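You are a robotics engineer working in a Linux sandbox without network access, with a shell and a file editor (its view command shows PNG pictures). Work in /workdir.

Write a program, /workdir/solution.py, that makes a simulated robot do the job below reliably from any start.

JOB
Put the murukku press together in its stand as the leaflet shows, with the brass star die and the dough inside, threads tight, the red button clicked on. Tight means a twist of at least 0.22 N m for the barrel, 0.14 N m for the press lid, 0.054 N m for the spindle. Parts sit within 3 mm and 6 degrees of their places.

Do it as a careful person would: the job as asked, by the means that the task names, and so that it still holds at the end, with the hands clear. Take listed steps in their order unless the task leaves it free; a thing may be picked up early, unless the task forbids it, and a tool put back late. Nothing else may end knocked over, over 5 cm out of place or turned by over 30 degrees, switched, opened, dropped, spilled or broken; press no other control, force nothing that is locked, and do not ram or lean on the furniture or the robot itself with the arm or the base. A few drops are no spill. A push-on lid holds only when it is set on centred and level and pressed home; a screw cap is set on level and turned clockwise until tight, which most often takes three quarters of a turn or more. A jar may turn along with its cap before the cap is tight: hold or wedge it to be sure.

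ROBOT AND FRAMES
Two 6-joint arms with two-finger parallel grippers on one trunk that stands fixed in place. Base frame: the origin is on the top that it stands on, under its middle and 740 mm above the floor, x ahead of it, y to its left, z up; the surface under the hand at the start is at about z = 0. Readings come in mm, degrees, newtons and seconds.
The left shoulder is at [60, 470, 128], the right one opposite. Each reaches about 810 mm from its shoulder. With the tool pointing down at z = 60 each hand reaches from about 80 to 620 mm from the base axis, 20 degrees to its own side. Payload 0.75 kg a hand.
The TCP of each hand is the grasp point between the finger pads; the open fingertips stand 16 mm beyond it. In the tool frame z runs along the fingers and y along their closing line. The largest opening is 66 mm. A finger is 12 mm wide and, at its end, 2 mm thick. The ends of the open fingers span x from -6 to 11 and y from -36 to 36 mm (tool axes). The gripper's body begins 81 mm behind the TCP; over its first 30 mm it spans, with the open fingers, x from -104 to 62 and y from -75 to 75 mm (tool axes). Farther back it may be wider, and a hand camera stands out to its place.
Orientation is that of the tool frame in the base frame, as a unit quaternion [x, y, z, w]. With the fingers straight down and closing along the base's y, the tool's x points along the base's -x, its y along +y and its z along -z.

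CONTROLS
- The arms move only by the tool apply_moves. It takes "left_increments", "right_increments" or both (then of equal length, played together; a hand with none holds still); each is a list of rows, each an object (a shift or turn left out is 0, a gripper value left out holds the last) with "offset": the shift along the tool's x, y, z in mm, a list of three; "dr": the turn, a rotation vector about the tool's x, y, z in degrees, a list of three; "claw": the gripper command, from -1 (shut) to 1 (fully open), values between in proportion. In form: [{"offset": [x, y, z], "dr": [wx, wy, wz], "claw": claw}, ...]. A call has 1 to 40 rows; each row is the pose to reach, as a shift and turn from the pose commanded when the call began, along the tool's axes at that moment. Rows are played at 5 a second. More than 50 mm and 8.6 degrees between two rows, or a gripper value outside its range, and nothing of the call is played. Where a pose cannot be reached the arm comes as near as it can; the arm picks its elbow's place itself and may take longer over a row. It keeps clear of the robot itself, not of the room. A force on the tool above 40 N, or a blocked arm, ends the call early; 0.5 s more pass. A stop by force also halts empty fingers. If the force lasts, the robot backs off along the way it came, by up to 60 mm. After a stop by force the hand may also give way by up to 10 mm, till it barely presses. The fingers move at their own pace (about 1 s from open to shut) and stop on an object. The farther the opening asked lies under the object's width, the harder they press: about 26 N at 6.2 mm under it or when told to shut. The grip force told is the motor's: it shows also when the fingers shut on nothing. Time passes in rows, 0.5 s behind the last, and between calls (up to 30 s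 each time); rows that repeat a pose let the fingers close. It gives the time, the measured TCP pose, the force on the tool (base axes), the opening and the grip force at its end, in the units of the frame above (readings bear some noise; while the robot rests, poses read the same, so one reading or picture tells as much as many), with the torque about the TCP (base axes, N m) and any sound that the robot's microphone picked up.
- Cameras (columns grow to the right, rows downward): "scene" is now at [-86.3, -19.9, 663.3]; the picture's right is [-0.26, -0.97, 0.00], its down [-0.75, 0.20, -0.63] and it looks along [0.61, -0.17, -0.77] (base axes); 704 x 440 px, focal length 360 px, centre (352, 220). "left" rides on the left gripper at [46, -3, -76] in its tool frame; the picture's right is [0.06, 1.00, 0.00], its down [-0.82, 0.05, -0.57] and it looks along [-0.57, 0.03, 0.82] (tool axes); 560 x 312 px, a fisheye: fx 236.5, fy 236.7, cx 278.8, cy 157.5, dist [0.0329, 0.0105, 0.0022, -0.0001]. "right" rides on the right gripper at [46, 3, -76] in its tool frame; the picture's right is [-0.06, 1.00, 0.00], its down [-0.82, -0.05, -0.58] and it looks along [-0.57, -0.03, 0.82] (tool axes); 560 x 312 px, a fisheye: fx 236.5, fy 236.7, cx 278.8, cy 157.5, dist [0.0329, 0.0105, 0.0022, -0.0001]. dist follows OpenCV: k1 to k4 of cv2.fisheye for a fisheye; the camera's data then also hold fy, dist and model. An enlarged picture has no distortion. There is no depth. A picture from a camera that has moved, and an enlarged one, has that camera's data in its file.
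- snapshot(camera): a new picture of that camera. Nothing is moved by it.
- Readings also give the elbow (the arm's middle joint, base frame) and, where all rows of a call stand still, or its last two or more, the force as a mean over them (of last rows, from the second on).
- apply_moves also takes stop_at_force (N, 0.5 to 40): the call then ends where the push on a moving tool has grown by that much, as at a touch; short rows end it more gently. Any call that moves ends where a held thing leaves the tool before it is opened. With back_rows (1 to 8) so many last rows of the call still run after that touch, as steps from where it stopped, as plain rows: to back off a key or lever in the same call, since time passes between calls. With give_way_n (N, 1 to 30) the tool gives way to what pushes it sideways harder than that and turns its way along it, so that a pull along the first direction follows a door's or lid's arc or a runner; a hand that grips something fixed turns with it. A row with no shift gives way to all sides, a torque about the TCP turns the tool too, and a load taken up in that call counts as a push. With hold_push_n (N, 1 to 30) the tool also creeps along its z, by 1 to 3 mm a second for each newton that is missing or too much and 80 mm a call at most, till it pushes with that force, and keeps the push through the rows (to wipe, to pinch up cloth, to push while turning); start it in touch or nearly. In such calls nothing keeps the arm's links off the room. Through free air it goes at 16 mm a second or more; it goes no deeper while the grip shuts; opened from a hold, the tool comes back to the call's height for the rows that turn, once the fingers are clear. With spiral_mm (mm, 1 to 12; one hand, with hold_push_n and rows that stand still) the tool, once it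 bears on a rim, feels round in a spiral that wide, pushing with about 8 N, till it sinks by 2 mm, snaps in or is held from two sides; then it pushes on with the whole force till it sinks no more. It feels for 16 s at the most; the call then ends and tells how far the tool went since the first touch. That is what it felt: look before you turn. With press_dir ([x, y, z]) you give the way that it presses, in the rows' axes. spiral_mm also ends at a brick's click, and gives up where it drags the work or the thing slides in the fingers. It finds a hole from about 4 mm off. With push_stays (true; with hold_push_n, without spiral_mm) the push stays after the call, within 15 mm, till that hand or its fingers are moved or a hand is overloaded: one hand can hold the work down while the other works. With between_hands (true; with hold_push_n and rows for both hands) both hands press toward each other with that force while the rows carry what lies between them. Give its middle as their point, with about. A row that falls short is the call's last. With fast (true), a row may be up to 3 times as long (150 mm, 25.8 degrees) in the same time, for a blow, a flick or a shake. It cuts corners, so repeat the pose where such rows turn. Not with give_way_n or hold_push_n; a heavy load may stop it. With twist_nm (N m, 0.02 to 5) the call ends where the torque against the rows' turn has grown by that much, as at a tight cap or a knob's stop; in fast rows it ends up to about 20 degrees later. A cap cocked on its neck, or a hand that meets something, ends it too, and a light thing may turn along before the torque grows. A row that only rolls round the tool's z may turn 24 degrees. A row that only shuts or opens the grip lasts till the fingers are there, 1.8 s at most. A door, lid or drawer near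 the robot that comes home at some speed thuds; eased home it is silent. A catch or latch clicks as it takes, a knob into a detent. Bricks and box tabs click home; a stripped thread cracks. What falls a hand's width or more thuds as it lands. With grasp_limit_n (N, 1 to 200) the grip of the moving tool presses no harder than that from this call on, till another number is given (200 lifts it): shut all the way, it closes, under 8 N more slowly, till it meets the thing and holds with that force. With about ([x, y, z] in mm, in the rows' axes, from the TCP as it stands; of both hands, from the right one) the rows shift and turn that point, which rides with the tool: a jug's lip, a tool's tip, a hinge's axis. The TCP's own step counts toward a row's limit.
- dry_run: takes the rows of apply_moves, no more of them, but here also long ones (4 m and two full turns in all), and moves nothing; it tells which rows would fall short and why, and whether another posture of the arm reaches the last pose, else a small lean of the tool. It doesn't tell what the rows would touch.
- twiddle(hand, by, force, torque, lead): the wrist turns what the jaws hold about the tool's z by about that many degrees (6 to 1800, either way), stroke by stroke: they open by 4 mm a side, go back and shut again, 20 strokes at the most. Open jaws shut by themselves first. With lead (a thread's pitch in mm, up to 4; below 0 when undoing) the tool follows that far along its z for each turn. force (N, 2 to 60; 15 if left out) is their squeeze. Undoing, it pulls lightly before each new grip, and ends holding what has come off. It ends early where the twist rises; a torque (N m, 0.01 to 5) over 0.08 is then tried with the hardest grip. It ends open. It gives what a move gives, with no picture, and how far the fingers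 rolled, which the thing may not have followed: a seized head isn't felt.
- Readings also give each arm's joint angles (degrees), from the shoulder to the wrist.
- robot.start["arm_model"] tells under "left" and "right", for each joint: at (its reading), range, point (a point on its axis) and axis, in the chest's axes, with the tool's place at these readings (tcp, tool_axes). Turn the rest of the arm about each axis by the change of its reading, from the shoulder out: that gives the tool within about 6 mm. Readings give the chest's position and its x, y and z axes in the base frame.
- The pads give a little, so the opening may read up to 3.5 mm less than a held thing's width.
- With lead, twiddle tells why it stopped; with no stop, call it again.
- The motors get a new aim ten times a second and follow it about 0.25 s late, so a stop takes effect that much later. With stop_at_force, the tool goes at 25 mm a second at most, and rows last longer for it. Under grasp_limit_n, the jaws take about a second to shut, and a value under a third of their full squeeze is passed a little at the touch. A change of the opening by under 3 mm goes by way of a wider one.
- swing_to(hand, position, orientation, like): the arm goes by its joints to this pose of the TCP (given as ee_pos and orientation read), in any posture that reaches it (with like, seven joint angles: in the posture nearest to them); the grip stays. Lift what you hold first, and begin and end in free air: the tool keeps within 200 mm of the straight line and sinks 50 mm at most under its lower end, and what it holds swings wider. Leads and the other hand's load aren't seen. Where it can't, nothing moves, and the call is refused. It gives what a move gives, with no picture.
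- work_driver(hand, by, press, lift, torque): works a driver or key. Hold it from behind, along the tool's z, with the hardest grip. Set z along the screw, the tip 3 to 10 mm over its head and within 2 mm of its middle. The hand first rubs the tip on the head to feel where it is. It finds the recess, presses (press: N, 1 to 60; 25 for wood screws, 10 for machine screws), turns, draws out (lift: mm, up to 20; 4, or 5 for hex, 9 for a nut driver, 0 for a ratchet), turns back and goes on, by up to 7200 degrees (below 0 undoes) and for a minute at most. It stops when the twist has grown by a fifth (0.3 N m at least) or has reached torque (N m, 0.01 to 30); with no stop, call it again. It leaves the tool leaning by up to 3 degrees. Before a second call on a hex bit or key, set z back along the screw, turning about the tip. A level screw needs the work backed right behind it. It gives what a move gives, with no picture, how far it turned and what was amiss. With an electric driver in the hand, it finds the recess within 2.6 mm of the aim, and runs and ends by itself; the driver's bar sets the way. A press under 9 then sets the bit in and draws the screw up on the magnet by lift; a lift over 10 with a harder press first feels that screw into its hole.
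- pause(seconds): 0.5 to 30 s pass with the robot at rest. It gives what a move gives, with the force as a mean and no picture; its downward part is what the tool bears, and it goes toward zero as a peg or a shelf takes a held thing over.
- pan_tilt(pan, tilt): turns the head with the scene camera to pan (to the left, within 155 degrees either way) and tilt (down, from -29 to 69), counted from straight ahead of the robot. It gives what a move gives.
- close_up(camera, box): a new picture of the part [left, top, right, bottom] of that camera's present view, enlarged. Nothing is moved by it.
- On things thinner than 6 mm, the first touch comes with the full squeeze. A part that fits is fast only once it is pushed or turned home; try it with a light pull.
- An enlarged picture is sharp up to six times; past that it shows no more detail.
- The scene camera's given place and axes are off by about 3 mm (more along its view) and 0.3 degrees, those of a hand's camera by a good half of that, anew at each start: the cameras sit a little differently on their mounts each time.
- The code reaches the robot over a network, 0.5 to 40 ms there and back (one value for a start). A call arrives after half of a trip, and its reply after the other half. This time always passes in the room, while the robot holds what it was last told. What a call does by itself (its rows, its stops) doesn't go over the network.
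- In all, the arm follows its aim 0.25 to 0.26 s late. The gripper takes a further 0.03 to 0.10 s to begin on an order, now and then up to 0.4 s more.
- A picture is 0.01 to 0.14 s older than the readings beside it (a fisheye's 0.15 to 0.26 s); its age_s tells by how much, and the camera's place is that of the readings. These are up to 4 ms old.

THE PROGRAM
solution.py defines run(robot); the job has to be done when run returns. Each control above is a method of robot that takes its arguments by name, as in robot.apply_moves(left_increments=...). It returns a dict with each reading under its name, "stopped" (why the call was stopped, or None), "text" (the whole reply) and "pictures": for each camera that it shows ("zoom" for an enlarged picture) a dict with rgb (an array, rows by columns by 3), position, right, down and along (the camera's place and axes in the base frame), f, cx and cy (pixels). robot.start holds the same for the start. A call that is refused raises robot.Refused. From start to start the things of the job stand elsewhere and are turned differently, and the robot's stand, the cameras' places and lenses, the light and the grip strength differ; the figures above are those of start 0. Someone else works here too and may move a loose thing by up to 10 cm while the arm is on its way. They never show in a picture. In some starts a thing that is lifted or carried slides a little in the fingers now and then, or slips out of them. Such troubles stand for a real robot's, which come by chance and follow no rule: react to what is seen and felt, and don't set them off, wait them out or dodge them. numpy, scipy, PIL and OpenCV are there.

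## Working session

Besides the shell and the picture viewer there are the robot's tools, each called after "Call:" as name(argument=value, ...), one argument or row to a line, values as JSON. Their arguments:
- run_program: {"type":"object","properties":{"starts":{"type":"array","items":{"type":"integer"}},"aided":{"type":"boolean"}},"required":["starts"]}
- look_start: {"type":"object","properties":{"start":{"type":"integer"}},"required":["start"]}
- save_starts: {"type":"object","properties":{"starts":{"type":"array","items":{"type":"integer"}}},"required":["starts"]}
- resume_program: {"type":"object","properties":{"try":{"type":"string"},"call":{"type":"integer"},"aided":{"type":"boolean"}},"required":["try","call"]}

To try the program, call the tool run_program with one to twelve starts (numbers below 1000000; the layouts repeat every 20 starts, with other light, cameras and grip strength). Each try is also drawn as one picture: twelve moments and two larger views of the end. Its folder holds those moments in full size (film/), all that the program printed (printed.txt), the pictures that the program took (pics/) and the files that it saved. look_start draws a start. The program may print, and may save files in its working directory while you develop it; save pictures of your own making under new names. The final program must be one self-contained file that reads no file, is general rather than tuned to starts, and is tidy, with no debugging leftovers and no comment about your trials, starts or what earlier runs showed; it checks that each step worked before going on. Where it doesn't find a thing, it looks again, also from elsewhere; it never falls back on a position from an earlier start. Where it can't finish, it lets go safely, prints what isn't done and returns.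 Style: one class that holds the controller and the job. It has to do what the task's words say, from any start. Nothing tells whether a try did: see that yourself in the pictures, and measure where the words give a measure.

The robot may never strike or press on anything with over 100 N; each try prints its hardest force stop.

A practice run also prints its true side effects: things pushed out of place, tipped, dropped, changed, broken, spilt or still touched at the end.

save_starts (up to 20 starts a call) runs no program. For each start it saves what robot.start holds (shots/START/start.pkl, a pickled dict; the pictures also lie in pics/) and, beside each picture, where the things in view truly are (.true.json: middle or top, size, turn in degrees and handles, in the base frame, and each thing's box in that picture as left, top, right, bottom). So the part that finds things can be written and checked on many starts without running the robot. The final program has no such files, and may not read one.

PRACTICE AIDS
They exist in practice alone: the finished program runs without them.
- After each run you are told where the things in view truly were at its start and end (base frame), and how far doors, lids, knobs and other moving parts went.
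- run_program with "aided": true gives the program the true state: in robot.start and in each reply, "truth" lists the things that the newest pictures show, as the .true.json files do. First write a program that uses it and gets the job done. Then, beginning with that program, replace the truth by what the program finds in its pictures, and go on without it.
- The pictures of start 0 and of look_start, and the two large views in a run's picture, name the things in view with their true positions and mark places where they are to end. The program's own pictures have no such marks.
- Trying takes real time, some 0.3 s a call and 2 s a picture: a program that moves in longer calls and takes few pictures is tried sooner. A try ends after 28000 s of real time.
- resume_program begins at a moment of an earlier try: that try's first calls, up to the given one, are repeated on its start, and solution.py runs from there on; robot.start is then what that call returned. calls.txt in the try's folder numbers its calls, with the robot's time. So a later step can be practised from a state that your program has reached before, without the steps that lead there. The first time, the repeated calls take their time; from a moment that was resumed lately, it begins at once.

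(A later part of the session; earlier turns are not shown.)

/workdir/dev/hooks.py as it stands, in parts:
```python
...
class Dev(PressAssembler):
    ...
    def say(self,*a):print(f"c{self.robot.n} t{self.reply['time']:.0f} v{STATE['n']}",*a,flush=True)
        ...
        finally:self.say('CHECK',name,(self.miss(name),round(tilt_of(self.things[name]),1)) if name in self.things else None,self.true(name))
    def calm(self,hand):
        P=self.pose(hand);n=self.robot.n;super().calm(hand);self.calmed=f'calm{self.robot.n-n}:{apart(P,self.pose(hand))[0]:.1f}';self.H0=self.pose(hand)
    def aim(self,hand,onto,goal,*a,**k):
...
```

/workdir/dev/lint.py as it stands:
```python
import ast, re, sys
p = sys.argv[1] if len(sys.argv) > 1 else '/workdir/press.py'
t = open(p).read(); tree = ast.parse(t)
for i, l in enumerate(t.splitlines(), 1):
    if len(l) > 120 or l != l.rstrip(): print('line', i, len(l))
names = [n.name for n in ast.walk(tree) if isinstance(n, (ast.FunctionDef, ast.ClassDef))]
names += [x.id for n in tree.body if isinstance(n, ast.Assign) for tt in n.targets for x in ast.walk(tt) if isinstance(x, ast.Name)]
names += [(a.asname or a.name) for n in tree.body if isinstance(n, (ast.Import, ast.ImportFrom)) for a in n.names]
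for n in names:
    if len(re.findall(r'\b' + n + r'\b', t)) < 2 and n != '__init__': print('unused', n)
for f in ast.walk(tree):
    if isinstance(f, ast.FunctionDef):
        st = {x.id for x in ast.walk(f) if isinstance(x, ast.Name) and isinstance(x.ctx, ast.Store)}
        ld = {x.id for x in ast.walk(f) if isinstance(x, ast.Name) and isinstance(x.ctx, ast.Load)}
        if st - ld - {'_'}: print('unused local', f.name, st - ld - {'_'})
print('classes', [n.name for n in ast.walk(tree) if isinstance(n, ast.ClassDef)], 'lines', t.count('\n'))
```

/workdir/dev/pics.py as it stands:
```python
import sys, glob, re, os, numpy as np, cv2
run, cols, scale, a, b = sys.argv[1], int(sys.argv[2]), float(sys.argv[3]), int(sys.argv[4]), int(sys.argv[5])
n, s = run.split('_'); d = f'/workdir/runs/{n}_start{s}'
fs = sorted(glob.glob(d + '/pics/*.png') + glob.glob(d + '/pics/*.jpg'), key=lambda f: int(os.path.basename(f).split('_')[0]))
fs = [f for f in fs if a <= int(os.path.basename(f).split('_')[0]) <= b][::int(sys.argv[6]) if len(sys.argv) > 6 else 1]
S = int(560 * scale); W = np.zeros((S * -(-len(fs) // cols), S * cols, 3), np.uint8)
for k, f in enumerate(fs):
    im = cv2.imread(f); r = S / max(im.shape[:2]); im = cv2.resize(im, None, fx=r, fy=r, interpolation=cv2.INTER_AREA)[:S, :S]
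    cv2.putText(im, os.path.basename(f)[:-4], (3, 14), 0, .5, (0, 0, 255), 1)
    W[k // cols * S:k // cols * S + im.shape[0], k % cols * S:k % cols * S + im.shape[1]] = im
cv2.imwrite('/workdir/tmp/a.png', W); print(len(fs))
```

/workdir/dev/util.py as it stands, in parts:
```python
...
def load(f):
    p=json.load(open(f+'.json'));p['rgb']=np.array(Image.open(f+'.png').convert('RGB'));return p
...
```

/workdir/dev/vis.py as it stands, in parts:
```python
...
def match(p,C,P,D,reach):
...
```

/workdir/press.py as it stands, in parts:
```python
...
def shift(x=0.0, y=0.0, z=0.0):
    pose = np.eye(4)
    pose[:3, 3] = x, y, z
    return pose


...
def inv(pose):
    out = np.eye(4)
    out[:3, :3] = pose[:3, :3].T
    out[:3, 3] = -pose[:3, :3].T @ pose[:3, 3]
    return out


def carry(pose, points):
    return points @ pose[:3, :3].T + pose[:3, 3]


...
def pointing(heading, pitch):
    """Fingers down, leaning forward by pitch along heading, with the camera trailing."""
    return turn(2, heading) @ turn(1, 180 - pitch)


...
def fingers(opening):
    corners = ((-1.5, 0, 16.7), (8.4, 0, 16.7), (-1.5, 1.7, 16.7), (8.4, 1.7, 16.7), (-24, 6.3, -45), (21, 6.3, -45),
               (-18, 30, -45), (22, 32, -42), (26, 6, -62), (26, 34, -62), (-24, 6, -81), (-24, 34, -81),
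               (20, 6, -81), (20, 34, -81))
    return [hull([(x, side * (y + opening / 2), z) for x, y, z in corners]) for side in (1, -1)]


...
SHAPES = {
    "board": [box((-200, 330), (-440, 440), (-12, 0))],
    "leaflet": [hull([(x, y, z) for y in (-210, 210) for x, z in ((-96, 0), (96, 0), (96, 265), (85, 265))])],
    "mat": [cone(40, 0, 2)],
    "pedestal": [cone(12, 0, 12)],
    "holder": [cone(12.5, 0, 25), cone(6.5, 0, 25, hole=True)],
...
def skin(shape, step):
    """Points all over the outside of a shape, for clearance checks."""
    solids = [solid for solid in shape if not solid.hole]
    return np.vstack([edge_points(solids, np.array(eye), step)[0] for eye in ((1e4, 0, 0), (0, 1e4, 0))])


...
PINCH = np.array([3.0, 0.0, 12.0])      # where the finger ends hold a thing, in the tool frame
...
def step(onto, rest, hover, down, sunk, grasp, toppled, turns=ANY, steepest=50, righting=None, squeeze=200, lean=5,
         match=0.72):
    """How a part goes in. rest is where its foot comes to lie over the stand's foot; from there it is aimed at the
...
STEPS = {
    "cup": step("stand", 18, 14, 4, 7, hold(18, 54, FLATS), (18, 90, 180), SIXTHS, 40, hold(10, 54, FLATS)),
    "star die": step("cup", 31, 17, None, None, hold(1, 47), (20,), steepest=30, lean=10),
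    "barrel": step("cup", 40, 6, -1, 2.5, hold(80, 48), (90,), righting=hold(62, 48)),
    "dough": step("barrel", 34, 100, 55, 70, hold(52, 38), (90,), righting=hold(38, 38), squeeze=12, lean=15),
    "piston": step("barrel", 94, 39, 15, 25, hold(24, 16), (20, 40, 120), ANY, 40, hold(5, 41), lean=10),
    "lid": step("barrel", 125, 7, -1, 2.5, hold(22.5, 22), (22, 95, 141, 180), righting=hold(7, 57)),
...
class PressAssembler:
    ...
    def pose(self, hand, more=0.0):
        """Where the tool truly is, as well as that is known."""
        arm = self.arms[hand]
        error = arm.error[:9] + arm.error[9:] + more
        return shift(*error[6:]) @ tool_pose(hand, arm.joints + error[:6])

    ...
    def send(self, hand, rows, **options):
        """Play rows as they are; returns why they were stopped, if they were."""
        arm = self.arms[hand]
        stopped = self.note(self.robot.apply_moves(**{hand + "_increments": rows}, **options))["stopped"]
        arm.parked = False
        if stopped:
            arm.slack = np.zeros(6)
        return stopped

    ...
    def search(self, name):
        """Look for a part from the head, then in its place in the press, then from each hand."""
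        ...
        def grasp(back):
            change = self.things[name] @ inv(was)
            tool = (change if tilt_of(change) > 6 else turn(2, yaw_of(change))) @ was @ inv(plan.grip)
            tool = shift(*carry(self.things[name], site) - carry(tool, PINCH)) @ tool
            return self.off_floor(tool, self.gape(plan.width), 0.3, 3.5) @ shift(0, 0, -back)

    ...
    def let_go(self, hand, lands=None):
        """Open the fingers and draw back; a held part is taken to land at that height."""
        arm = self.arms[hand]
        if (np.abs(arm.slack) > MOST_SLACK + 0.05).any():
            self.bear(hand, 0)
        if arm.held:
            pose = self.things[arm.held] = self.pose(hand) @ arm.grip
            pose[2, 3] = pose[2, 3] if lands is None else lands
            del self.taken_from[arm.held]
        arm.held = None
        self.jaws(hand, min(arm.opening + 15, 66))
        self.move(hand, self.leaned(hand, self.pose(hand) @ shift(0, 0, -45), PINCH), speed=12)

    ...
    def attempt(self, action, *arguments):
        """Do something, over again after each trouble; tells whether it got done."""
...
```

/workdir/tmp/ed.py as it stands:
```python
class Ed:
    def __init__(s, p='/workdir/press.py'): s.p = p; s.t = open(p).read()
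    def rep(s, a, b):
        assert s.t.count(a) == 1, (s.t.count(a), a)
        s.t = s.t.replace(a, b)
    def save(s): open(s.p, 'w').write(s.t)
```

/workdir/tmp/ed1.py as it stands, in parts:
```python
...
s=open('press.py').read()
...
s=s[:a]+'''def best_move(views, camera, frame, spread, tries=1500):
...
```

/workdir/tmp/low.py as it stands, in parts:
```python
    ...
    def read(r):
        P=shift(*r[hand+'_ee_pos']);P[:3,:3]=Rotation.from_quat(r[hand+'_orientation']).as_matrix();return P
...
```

```bash
cd /workdir; sync; awk '$2>200 && $2<345' runs/034_start142/calls.txt | sed 's/apply_moves/mv/; s/ s / /' | tr '\n' ';'; echo; ls runs/034_start142/pics/*.png | xargs -n1 basename | tr '\n' ' '
```

```text
146 200.2 mv;147 201.2 pause;148 201.2 close_up;149 202.3 mv;150 203.3 mv;151 204.0 mv;152 205.0 pause;153 205.0 close_up;154 207.0 mv;155 216.8 mv;156 217.9 mv;157 219.0 mv;158 220.1 mv;159 221.2 mv;160 222.3 mv;161 223.4 mv;162 224.6 mv;163 225.7 mv;164 226.8 mv;165 227.9 mv;166 228.8 mv;167 230.3 mv;168 231.7 mv;169 232.7 pause;170 232.7 snapshot;171 232.9 close_up;172 241.8 mv;173 248.8 mv;174 249.8 pause;175 249.8 snapshot;176 250.0 close_up;177 251.4 mv;178 252.4 pause;179 252.4 close_up;180 254.2 mv;181 255.2 pause;182 255.2 close_up;183 257.3 mv;184 258.4 mv;185 266.6 mv;186 267.6 pause;187 267.7 snapshot;188 267.8 close_up;189 269.3 mv;190 270.1 mv;191 271.1 pause;192 272.1 pause;193 272.1 close_up;194 274.6 mv;195 275.6 pause;196 275.6 close_up;197 281.4 mv;198 282.8 mv;199 283.8 pause;200 284.8 pause;201 285.8 pause;202 285.8 snapshot;203 286.0 close_up;204 287.5 mv;205 288.5 pause;206 288.5 snapshot;207 288.7 close_up;208 294.4 mv;209 295.8 mv;210 308.7 mv;211 309.7 pan_tilt;212 309.7 snapshot;213 309.8 close_up;214 309.8 close_up;215 309.8 close_up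;216 309.8 close_up;217 309.8 close_up;218 309.8 close_up;219 315.8 mv;220 320.9 mv;221 321.9 pause;222 321.9 snapshot;223 322.1 close_up;224 328.9 mv;225 329.9 pause;226 330.9 pause;227 330.9 snapshot;228 331.1 close_up;229 331.4 close_up;230 332.3 mv;231 333.6 mv;232 340.6 mv;233 341.6 pan_tilt;234 341.6 snapshot;235 341.6 close_up;236 341.6 close_up;237 341.7 close_up;238 341.7 close_up;239 341.7 close_up;240 341.7 close_up;
000_left.png 000_right.png 000_scene.png 004_zoom.png 006_zoom.png 009_scene.png 010_zoom.png 011_zoom.png 012_zoom.png 013_zoom.png 014_zoom.png 015_zoom.png 019_left.png 021_right.png 026_left.png 027_zoom.png 030_zoom.png 035_zoom.png 041_left.png 042_zoom.png 048_zoom.png 052_zoom.png 058_left.png 059_zoom.png 063_left.png 064_zoom.png 068_zoom.png 072_zoom.png 079_left.png 080_zoom.png 085_zoom.png 089_zoom.png 097_left.png 098_zoom.png 103_left.png 104_zoom.png 107_zoom.png 111_zoom.png 117_left.png 118_zoom.png 126_zoom.png 130_zoom.png 136_left.png 137_zoom.png 140_left.png 141_zoom.png 145_zoom.png 149_zoom.png 156_zoom.png 163_zoom.png 170_zoom.png 175_zoom.png 195_left.png 196_zoom.png 201_right.png 202_zoom.png 205_zoom.png 208_zoom.png 214_right.png 215_zoom.png 220_zoom.png 223_zoom.png 230_right.png 231_zoom.png 234_right.png 235_zoom.png 241_scene.png 242_zoom.png 243_zoom.png 244_zoom.png 245_zoom.png 246_zoom.png 247_zoom.png 251_left.png 252_zoom.png 257_left.png 258_zoom.png 259_zoom.png 264_scene.png 265_zoom.png 266_zoom.png 267_zoom.png 268_zoom.png 269_zoom.png 270_zoom.png 274_left.png 275_zoom.png 279_left.png 280_zoom.png 281_zoom.png 286_scene.png 287_zoom.png 288_zoom.png 289_zoom.png 290_zoom.png 291_zoom.png 292_zoom.png 297_left.png 298_zoom.png 302_left.png 303_zoom.png 304_zoom.png 309_scene.png 310_zoom.png 311_zoom.png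 312_zoom.png 313_zoom.png 314_zoom.png 315_zoom.png 320_left.png 321_zoom.png 325_left.png 326_zoom.png 327_zoom.png 333_scene.png 334_zoom.png 335_zoom.png 336_zoom.png 337_zoom.png 338_zoom.png 339_zoom.png 344_left.png 345_zoom.png 350_left.png 351_zoom.png 352_zoom.png 357_scene.png 358_zoom.png 359_zoom.png 360_zoom.png 361_zoom.png 362_zoom.png 363_zoom.png 367_left.png 368_zoom.png 371_left.png 376_right.png 377_zoom.png 378_zoom.png 383_scene.png 384_zoom.png 385_zoom.png 386_zoom.png 387_zoom.png 388_zoom.png 389_zoom.png 393_left.png 394_zoom.png 397_left.png 398_zoom.png 399_zoom.png 405_scene.png 406_zoom.png 407_zoom.png 408_zoom.png 409_zoom.png 410_zoom.png 411_zoom.png 415_left.png 416_zoom.png 419_left.png 420_zoom.png 421_zoom.png 427_scene.png 428_zoom.png 429_zoom.png 430_zoom.png 431_zoom.png 432_zoom.png 433_zoom.png 437_left.png 438_zoom.png 441_left.png 442_zoom.png 443_zoom.png 449_scene.png 450_zoom.png 451_zoom.png 452_zoom.png 453_zoom.png 454_zoom.png 455_zoom.png 459_left.png 460_zoom.png 464_left.png 465_zoom.png 466_zoom.png 472_scene.png 473_zoom.png 474_zoom.png 475_zoom.png 476_zoom.png 477_zoom.png 478_zoom.png 482_left.png 483_zoom.png 487_left.png 488_zoom.png 489_zoom.png 
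```

View /workdir/runs/034_start142/film.png

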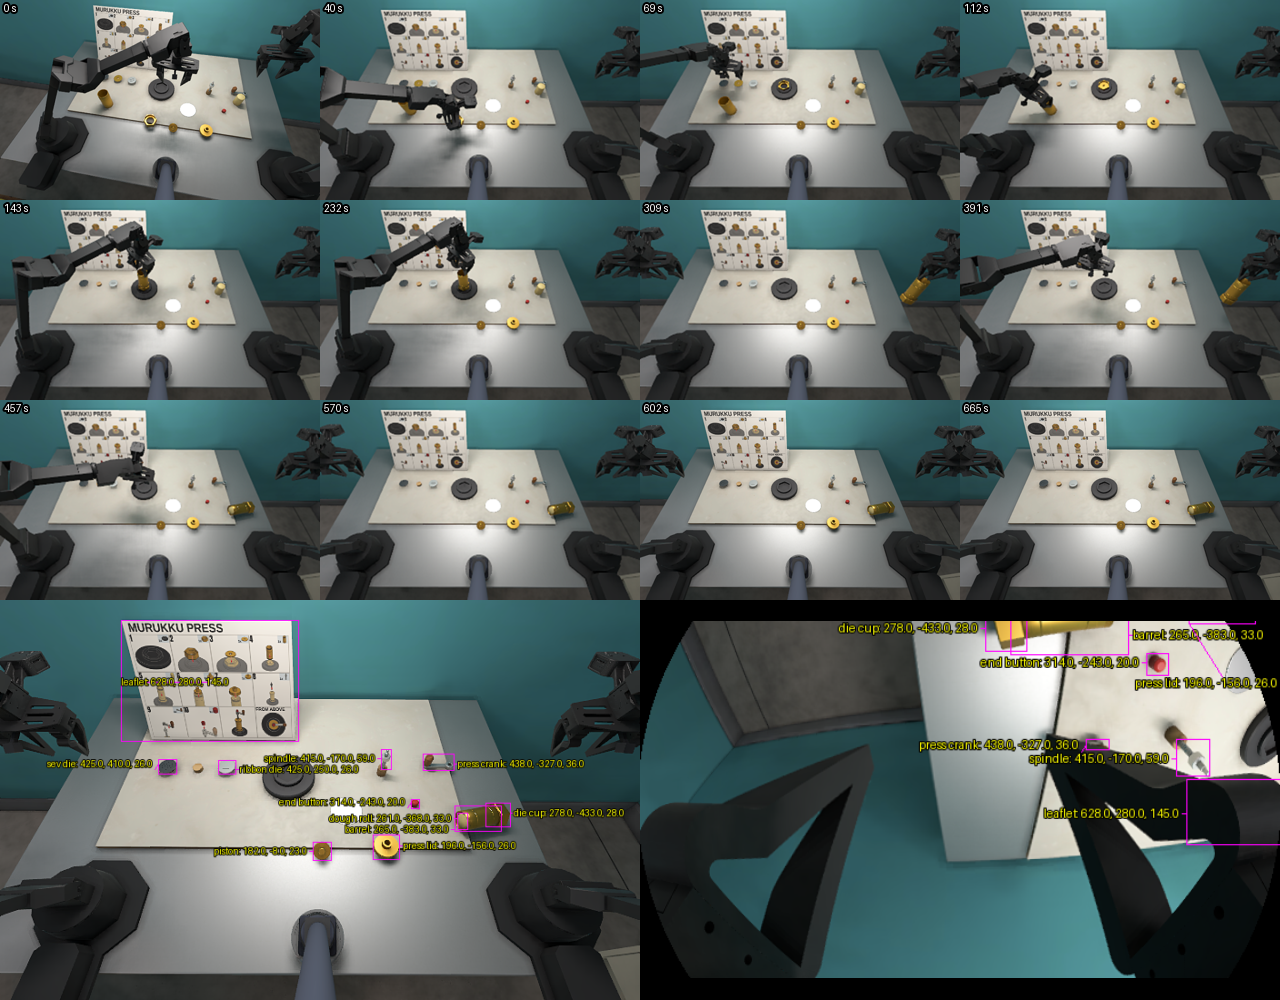

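```bash
cd /workdir && python dev/pics.py 034_142 4 0.72 202 241
```

```text
12
```

View /workdir/tmp/a.png

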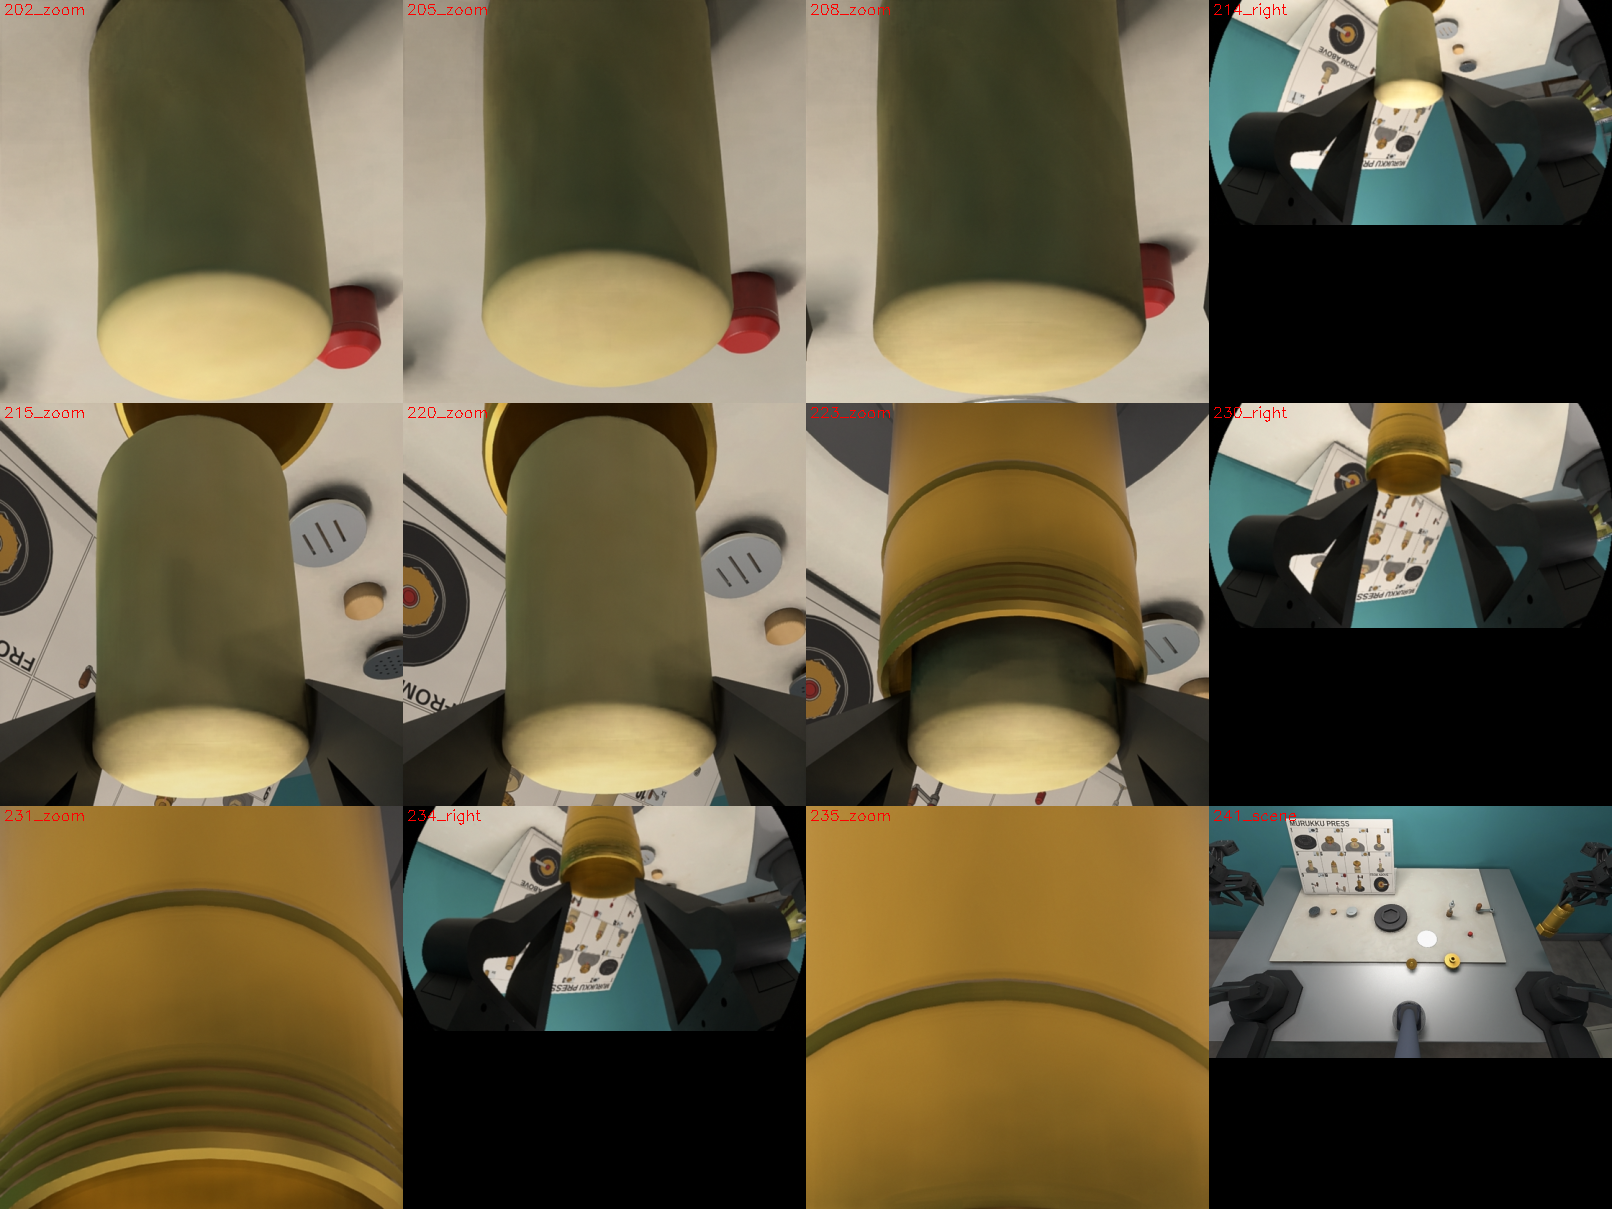

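```bash
cd /workdir && python - <<'EOF'
import sys; sys.path.insert(0,'/workdir/dev')
from hooks import *
import glob,re
for n in ('208_zoom','215_zoom','220_zoom','223_zoom','231_zoom'):
    j=json.load(open(f'runs/034_start142/pics/{n}.json')); print(n,j['position'],np.round(j['along'],3).tolist())
print('--- heights at release in logged runs')
for name,foot in (('dough',46),('piston',106),('cup',30),('barrel',52),('lid',137)):
    out=[]
    for f in sorted(glob.glob('runs/02[123]*/log.txt')):
        for l in open(f):
            m=re.search(r' fed F.*?w([\d.]+) \[\S+ \S+ ([\d.]+)\].*'+name+':',l)
            if m: out.append(round(float(m.group(2))-foot,1))
    print(name,STEPS[name].down,sorted(out))
print('--- gap of the opened fingers to the barrel, by pitch and by mm under the aim')
pts=carry(shift(0,0,46),skin(SHAPES['barrel'],1.0))
for name,foot in (('dough',46),('piston',106)):
    how=STEPS[name]
    for pitch in range(0,how.steepest+1,10):
        row=[]
        for under in (-8,-4,0,4,8):
            tool=shift(0,0,foot+how.down-under)@how.grasp.site@pointing(0,pitch)@shift(*-PINCH)
            row.append(round(min((carry(inv(tool@shift(0,0,-b)),pts)@s.planes[:,:3].T+s.planes[:,3]).max(1).min() for b in (0,10,20) for w in (0,4,8,15) for s in fingers(how.grasp.width+w)),1))
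        print(name,pitch,[float(r) for r in row])
EOF
python - <<'EOF'
import re,glob
# opening reached after one-row jaw calls
import pickle,numpy as np
d=[]
for f in glob.glob('/workdir/runs/03[123]*/replies.txt')+glob.glob('/workdir/runs/023*/replies.txt'):
    t=open(f).read(); last={}
    for m in re.finditer(r"^(\d+) (\w+) (\{.*?\}) (.*?)(?=^\d+ \w+ \{|\Z)",t,re.S|re.M):
        w={h:float(x) for h,x in re.findall(r'(left|right)_gripper_width: ([\d.]+)',m.group(4))}
        k=re.match(r"\{'(left|right)_increments': 1\}",m.group(3))
        if k and last and w:
            h=k.group(1)
            if w[h]-last[h]>1.5 and w[h]<63: d.append(round(w[h]-last[h],1))
        last=w or last
print(sorted(d))
EOF
```

```text
208_zoom [402.2, -394.4, 101.9] [-0.282, 0.922, -0.264]
215_zoom [352.6, 7.8, 254.3] [0.532, 0.8, -0.279]
220_zoom [342.9, 15.2, 237.5] [0.579, 0.756, -0.305]
223_zoom [342.5, 14.5, 186.8] [0.582, 0.752, -0.309]
231_zoom [326.5, -8.6, 206.3] [0.575, 0.745, -0.338]
--- heights at release in logged runs
dough 55 [49.1, 53.2, 54.0, 54.2, 54.2, 54.3, 54.5, 54.7, 54.9, 55.1, 55.5, 55.5, 55.9, 56.0, 56.6, 57.2, 58.1, 58.2, 58.3, 59.3]
piston 15 [13.5, 13.8, 14.1, 14.4, 14.5, 15.4, 15.4, 16.5, 16.7, 16.8, 16.9, 17.1, 18.3, 18.3, 18.9, 19.0, 19.7, 20.6]
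cup 4 [-1.5, -1.2, 0.3, 0.3, 1.0, 1.5, 1.6, 3.1, 3.4, 3.9, 4.3, 4.5, 4.6, 4.6, 5.1, 5.4, 5.4, 5.6, 6.5, 6.5, 6.6, 8.0, 8.2, 8.2, 8.3, 8.3, 8.4]
barrel -1 [-4.1, -2.7, -1.6, -1.2, -0.8, -0.8, -0.8, -0.4, -0.1, 0.0, 0.1, 0.1, 0.1, 0.2, 0.3, 0.3, 0.3, 0.4, 0.5, 0.5, 0.5, 0.5, 0.6, 1.0, 1.1, 2.3]
lid -1 [-1.8, -1.8, -1.6, -1.6, -1.6, -1.5, -1.5, -1.4, -1.2, -1.1, -0.9, -0.5, -0.3, -0.1, -0.1, 0.3, 0.5, 1.5]
--- gap of the opened fingers to the barrel, by pitch and by mm under the aim
dough 0 [15.3, 11.3, 7.3, 3.3, -0.3]
dough 10 [12.9, 9.3, 5.8, 2.2, -0.7]
dough 20 [11.6, 8.1, 4.8, 1.6, -0.8]
dough 30 [10.6, 7.4, 4.4, 1.0, -1.0]
dough 40 [10.3, 7.2, 4.2, 1.0, -1.1]
dough 50 [10.4, 7.3, 4.1, 0.8, -1.4]
piston 0 [7.3, 5.2, 3.6, 1.9, 0.4]
piston 10 [6.7, 4.8, 3.0, 1.3, -0.2]
piston 20 [6.4, 4.5, 2.8, 0.7, -1.1]
piston 30 [6.2, 4.2, 2.1, -0.0, -2.2]
piston 40 [6.0, 3.9, 1.4, -0.8, -3.2]
[14.3, 14.4, 14.5, 14.6, 14.6, 14.6, 14.6, 14.6, 14.7, 14.7, 14.7, 14.7, 14.7, 14.7, 14.7, 14.7, 14.7, 14.7, 14.8, 14.8, 14.8, 14.8, 14.8, 14.8, 14.8, 14.8, 14.8, 14.8, 14.8, 14.8, 14.9, 14.9, 14.9, 14.9, 14.9, 14.9, 14.9, 14.9, 14.9, 14.9, 14.9, 14.9, 14.9, 14.9, 14.9, 14.9, 14.9, 14.9, 14.9, 14.9, 14.9, 14.9, 14.9, 14.9, 14.9, 14.9, 14.9, 14.9, 15.0, 15.0, 15.0, 15.0, 15.0, 15.0, 15.0, 15.0, 15.0, 15.0, 15.0, 15.0, 15.0, 15.0, 15.0, 15.0, 15.0, 15.0, 15.0, 15.0, 15.0, 15.0, 15.0, 15.0, 15.1, 15.1, 15.1, 15.1, 15.1, 15.1, 15.1, 15.1, 15.1, 15.1, 15.1, 15.1, 15.1, 15.1, 15.1, 15.1, 15.1, 15.1, 15.1, 15.1, 15.1, 15.1, 15.1, 15.1, 15.1, 15.1, 15.1, 15.1, 15.1, 15.1, 15.2, 15.2, 15.2, 15.2, 15.2, 15.2, 15.2, 15.2, 15.2, 15.2, 15.2, 15.2, 15.2, 15.2, 15.2, 15.2, 15.2, 15.2, 15.2, 15.2, 15.2, 15.2, 15.3, 15.3, 15.3, 15.3, 15.3, 15.3, 15.3, 15.3, 15.3, 15.3, 15.3, 15.3, 15.3, 15.3, 15.3, 15.4, 15.4, 15.4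, 15.4, 15.4, 15.4, 15.6, 18.9, 19.1, 19.2, 19.7, 19.7, 19.8, 19.8, 19.9, 19.9, 19.9, 19.9, 20.0, 20.0, 20.0, 20.0, 20.0, 20.1, 20.1, 20.1, 20.1, 20.1, 20.2, 20.2, 20.3, 20.5, 20.8, 20.8, 20.8, 20.9, 20.9, 21.1, 21.1, 21.1, 21.2, 23.2]
```

```bash
cd /workdir && python - <<'EOF'
import sys; sys.path.insert(0,'tmp')
from ed import Ed
e=Ed()
e.rep('step("barrel", 34, 100, 55, 70,','step("barrel", 34, 100, 66, 82,')
e.rep('step("barrel", 94, 39, 15, 25,','step("barrel", 94, 39, 20, 28,')
e.rep('''        """Open the fingers and draw back; a held part is taken to land at that height."""
''','''        """Open the fingers and draw back; a held part is taken to land at that height.

        Fingers that do not open are braced inside something, and would lift it: they are eased off it first.
        """
''')
e.rep('''        arm.held = None
        self.jaws(hand, min(arm.opening + 15, 66))
''','''        arm.held, opening = None, min(arm.opening + 15, 66)
        self.jaws(hand, opening)
        if arm.opening < opening - 5:
            self.jaws(hand, arm.opening - 7)
''')
e.save()
e=Ed('/workdir/dev/hooks.py')
e.rep("    def calm(self,hand):\n","""    def let_go(self,hand,lands=None):
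        a=self.arms[hand]
        if a.held:
            pts=np.vstack([carry(self.things[n],skin(SHAPES[n],1.5)) for n in self.built if n not in('dough','star die')]);T=self.pose(hand)
            self.say('GAP',a.held,'%.1f'%min((carry(inv(T@shift(0,0,-b)),pts)@s.planes[:,:3].T+s.planes[:,3]).max(1).min() for b in (0,10,20) for w in (0,4,8,15) for s in fingers(round(a.opening)+w)))
        super().let_go(hand,lands)
    def calm(self,hand):
""")
e.save()
EOF
python dev/lint.py; cp press.py dev/press_v13.py; cat dev/sol_dev.py
cat > dev/sol_brace.py <<'EOF'
import sys; sys.path.insert(0,'/workdir/dev')
from hooks import *
class T(Dev):
    def jaws(self,hand,opening,**k):
        super().jaws(hand,opening,**k);self.say('JAWS',round(opening,1),self.arms[hand].opening)
    def run(self):
        STEPS['dough'].down=44
        self.attempt(self.prepare)
        for n in list(STEPS)[:5]:self.say('RESULT',n,self.attempt(self.fit,n))
        self.attempt(self.finish)
def run(robot):T(robot).run()
EOF
cp dev/sol_brace.py solution.py; sync
```

```text
classes ['PressAssembler'] lines 1772
import sys; sys.path.insert(0,'/workdir/dev')
from hooks import *
def run(robot):
    Dev(robot).run()
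```

Call:
run_program(
  starts=[142,442,445,446,449,456],
  aided=true,
)

```text
start 142: the program ran to its end; ended at 1547 s after 1133 calls; force stops 0; side effects: none; picture: runs/035_start142/film.png
truly, at the start (base frame, mm): die cup middle [200.0, 101.0, 24.0], turned 13.0 degrees; star die middle [425.0, 330.0, 26.0], turned -90.0 degrees; dough roll middle [376.0, -311.0, 42.0], turned -88.0 degrees; piston middle [182.0, -8.0, 23.0], turned -144.0 degrees; press crank middle [438.0, -327.0, 36.0], turned 91.0 degrees; barrel middle [260.0, 329.0, 60.0], turned -172.0 degrees; press lid middle [196.0, -156.0, 26.0], turned 47.0 degrees; spindle middle [415.0, -170.0, 59.0], turned -90.0 degrees; end button middle [314.0, -243.0, 20.0], turned -106.0 degrees; iron stand middle [395.0, 80.0, 26.0], turned -90.0 degrees; press board middle [460.0, 80.0, 19.0], turned -90.0 degrees; ribbon die middle [425.0, 250.0, 26.0], turned -90.0 degrees; leaflet middle [628.0, 280.0, 145.0], turned -90.0 degrees
truly, at the end (base frame, mm): die cup middle [395.0, 80.0, 42.0], turned 30.0 degrees; piston middle [395.0, 80.0, 122.0], turned -96.0 degrees; press crank middle [439.0, -327.0, 36.0], turned 91.0 degrees; barrel middle [395.0, 80.0, 93.0], turned 161.0 degrees; press lid middle [196.0, -156.0, 26.0], turned 47.0 degrees; spindle middle [415.0, -170.0, 59.0], turned -90.0 degrees; end button middle [314.0, -243.0, 20.0], turned -106.0 degrees; sev die middle [425.0, 410.0, 26.0], turned -90.0 degrees; ribbon die middle [425.0, 250.0, 26.0], turned -90.0 degrees; leaflet middle [628.0, 280.0, 145.0], turned -90.0 degrees

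start 442: the program ran to its end; ended at 448 s after 356 calls; force stops 0; side effects: none; picture: runs/035_start442/film.png
truly, at the start (base frame, mm): die cup middle [200.0, 101.0, 24.0], turned 13.0 degrees; star die middle [425.0, 330.0, 26.0], turned -90.0 degrees; dough roll middle [376.0, -311.0, 42.0], turned -88.0 degrees; piston middle [182.0, -8.0, 23.0], turned -144.0 degrees; press crank middle [438.0, -327.0, 36.0], turned 91.0 degrees; barrel middle [260.0, 329.0, 60.0], turned -172.0 degrees; press lid middle [196.0, -156.0, 26.0], turned 47.0 degrees; spindle middle [415.0, -170.0, 59.0], turned -90.0 degrees; end button middle [314.0, -243.0, 20.0], turned -106.0 degrees; sev die middle [425.0, 410.0, 26.0], turned -90.0 degrees; ribbon die middle [425.0, 250.0, 26.0], turned -90.0 degrees; leaflet middle [628.0, 280.0, 145.0], turned -90.0 degrees
truly, at the end (base frame, mm): die cup middle [395.0, 80.0, 42.0], turned 27.0 degrees; piston middle [394.0, 80.0, 122.0], turned -79.0 degrees; press crank middle [438.0, -326.0, 36.0], turned 91.0 degrees; barrel middle [395.0, 80.0, 93.0], turned 154.0 degrees; press lid middle [196.0, -156.0, 26.0], turned 47.0 degrees; spindle middle [415.0, -170.0, 59.0], turned -90.0 degrees; end button middle [314.0, -243.0, 20.0], turned -106.0 degrees; sev die middle [425.0, 410.0, 26.0], turned -90.0 degrees; ribbon die middle [425.0, 250.0, 26.0], turned -90.0 degrees; leaflet middle [628.0, 280.0, 145.0], turned -90.0 degrees

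start 445: the program ran to its end; ended at 502 s after 433 calls; force stops 0; side effects: none; picture: runs/035_start445/film.png
truly, at the start (base frame, mm): die cup middle [204.0, 14.0, 24.0], turned -179.0 degrees; star die middle [425.0, 330.0, 26.0], turned -90.0 degrees; dough roll middle [222.0, -140.0, 42.0], turned 58.0 degrees; piston middle [472.0, -348.0, 28.0], turned 84.0 degrees; press crank middle [513.0, -133.0, 36.0], turned 71.0 degrees; barrel middle [321.0, 400.0, 60.0], turned 14.0 degrees; press lid middle [525.0, 11.0, 26.0], turned -49.0 degrees; spindle middle [415.0, -170.0, 59.0], turned -90.0 degrees; end button middle [294.0, 14.0, 20.0], turned 63.0 degrees; iron stand middle [395.0, 80.0, 26.0], turned -90.0 degrees; ribbon die middle [425.0, 250.0, 26.0], turned -90.0 degrees; press board middle [460.0, 80.0, 19.0], turned -90.0 degrees; leaflet middle [628.0, 280.0, 145.0], turned -90.0 degrees; sev die middle [425.0, 410.0, 26.0], turned -90.0 degrees
truly, at the end (base frame, mm): die cup middle [395.0, 80.0, 42.0], turned -151.0 degrees; dough roll middle [395.0, 78.0, 76.0], turned 74.0 degrees; piston middle [396.0, 80.0, 122.0], turned 104.0 degrees; press crank middle [513.0, -133.0, 36.0], turned 71.0 degrees; barrel middle [395.0, 80.0, 93.0], turned -26.0 degrees; press lid middle [525.0, 11.0, 26.0], turned -49.0 degrees; spindle middle [415.0, -170.0, 59.0], turned -90.0 degrees; end button middle [294.0, 14.0, 20.0], turned 63.0 degrees; sev die middle [425.0, 410.0, 26.0], turned -90.0 degrees; ribbon die middle [425.0, 250.0, 26.0], turned -90.0 degrees; leaflet middle [628.0, 280.0, 145.0], turned -90.0 degrees

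start 446: the program ran to its end; ended at 358 s after 273 calls; force stops 0; side effects: none; picture: runs/035_start446/film.png
truly, at the start (base frame, mm): die cup middle [344.0, 296.0, 24.0], turned -146.0 degrees; star die middle [425.0, 280.0, 26.0], turned -90.0 degrees; dough roll middle [478.0, -129.0, 42.0], turned -131.0 degrees; piston middle [199.0, 23.0, 28.0], turned -176.0 degrees; press crank middle [292.0, -191.0, 36.0], turned -19.0 degrees; barrel middle [227.0, 124.0, 60.0], turned -178.0 degrees; press lid middle [226.0, -49.0, 26.0], turned 159.0 degrees; spindle middle [415.0, -220.0, 59.0], turned -90.0 degrees; end button middle [209.0, -143.0, 20.0], turned -14.0 degrees; iron stand middle [395.0, 30.0, 26.0], turned -90.0 degrees; ribbon die middle [425.0, 200.0, 26.0], turned -90.0 degrees; press board middle [460.0, 30.0, 19.0], turned -90.0 degrees; leaflet middle [628.0, 230.0, 145.0], turned -90.0 degrees; sev die middle [425.0, 360.0, 26.0], turned -90.0 degrees
truly, at the end (base frame, mm): die cup middle [395.0, 30.0, 42.0], turned -153.0 degrees; piston middle [395.0, 30.0, 122.0], turned -167.0 degrees; press crank middle [292.0, -191.0, 36.0], turned -19.0 degrees; barrel middle [395.0, 30.0, 93.0], turned 165.0 degrees; press lid middle [226.0, -49.0, 26.0], turned 159.0 degrees; spindle middle [415.0, -220.0, 59.0], turned -90.0 degrees; end button middle [209.0, -143.0, 20.0], turned -14.0 degrees; sev die middle [425.0, 360.0, 26.0], turned -90.0 degrees; ribbon die middle [425.0, 200.0, 26.0], turned -90.0 degrees; leaflet middle [628.0, 230.0, 145.0], turned -90.0 degrees

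start 449: the program ran to its end; ended at 610 s after 543 calls; force stops 0; side effects: none; picture: runs/035_start449/film.png
truly, at the start (base frame, mm): die cup middle [244.0, 167.0, 24.0], turned 94.0 degrees; star die middle [425.0, 330.0, 26.0], turned -90.0 degrees; dough roll middle [507.0, -246.0, 42.0], turned -151.0 degrees; piston middle [359.0, -80.0, 28.0], turned 5.0 degrees; press crank middle [487.0, -58.0, 36.0], turned 89.0 degrees; barrel middle [303.0, 391.0, 60.0], turned 70.0 degrees; press lid middle [208.0, -194.0, 26.0], turned 81.0 degrees; spindle middle [415.0, -170.0, 59.0], turned -90.0 degrees; end button middle [240.0, 6.0, 20.0], turned -104.0 degrees; iron stand middle [395.0, 80.0, 26.0], turned -90.0 degrees; press board middle [460.0, 80.0, 19.0], turned -90.0 degrees; ribbon die middle [425.0, 250.0, 26.0], turned -90.0 degrees; leaflet middle [628.0, 280.0, 145.0], turned -90.0 degrees; sev die middle [425.0, 410.0, 26.0], turned -90.0 degrees
truly, at the end (base frame, mm): die cup middle [395.0, 80.0, 42.0], turned 89.0 degrees; piston middle [395.0, 80.0, 122.0], turned 6.0 degrees; press crank middle [487.0, -57.0, 36.0], turned 89.0 degrees; barrel middle [395.0, 80.0, 93.0], turned 30.0 degrees; press lid middle [208.0, -194.0, 26.0], turned 81.0 degrees; spindle middle [415.0, -170.0, 59.0], turned -90.0 degrees; end button middle [240.0, 6.0, 20.0], turned -104.0 degrees; sev die middle [425.0, 410.0, 26.0], turned -90.0 degrees; ribbon die middle [425.0, 250.0, 26.0], turned -90.0 degrees; leaflet middle [628.0, 280.0, 145.0], turned -90.0 degrees

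start 456: the program ran to its end; ended at 371 s after 302 calls; force stops 0; side effects: none; picture: runs/035_start456/film.png
truly, at the start (base frame, mm): die cup middle [212.0, 379.0, 24.0], turned -91.0 degrees; star die middle [375.0, 280.0, 26.0], turned -90.0 degrees; dough roll middle [274.0, -389.0, 42.0], turned 28.0 degrees; piston middle [441.0, -292.0, 28.0], turned 86.0 degrees; press crank middle [360.0, -300.0, 36.0], turned -89.0 degrees; barrel middle [169.0, 159.0, 60.0], turned 30.0 degrees; press lid middle [149.0, 60.0, 26.0], turned -27.0 degrees; spindle middle [365.0, -220.0, 59.0], turned -90.0 degrees; end button middle [495.0, -110.0, 20.0], turned 27.0 degrees; iron stand middle [345.0, 30.0, 26.0], turned -90.0 degrees; press board middle [410.0, 30.0, 19.0], turned -90.0 degrees; ribbon die middle [375.0, 200.0, 26.0], turned -90.0 degrees; leaflet middle [578.0, 230.0, 145.0], turned -90.0 degrees; sev die middle [375.0, 360.0, 26.0], turned -90.0 degrees
truly, at the end (base frame, mm): die cup middle [345.0, 30.0, 42.0], turned -152.0 degrees; star die middle [345.0, 29.0, 44.0], turned -128.0 degrees; dough roll middle [344.0, 28.0, 76.0], turned 70.0 degrees; piston middle [346.0, 29.0, 122.0], turned 119.0 degrees; press crank middle [360.0, -300.0, 36.0], turned -89.0 degrees; barrel middle [345.0, 30.0, 93.0], turned 34.0 degrees; press lid middle [149.0, 60.0, 26.0], turned -27.0 degrees; spindle middle [365.0, -220.0, 59.0], turned -90.0 degrees; end button middle [495.0, -110.0, 20.0], turned 27.0 degrees; sev die middle [375.0, 360.0, 26.0], turned -90.0 degrees; ribbon die middle [375.0, 200.0, 26.0], turned -90.0 degrees; leaflet middle [578.0, 230.0, 145.0], turned -90.0 degrees
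```

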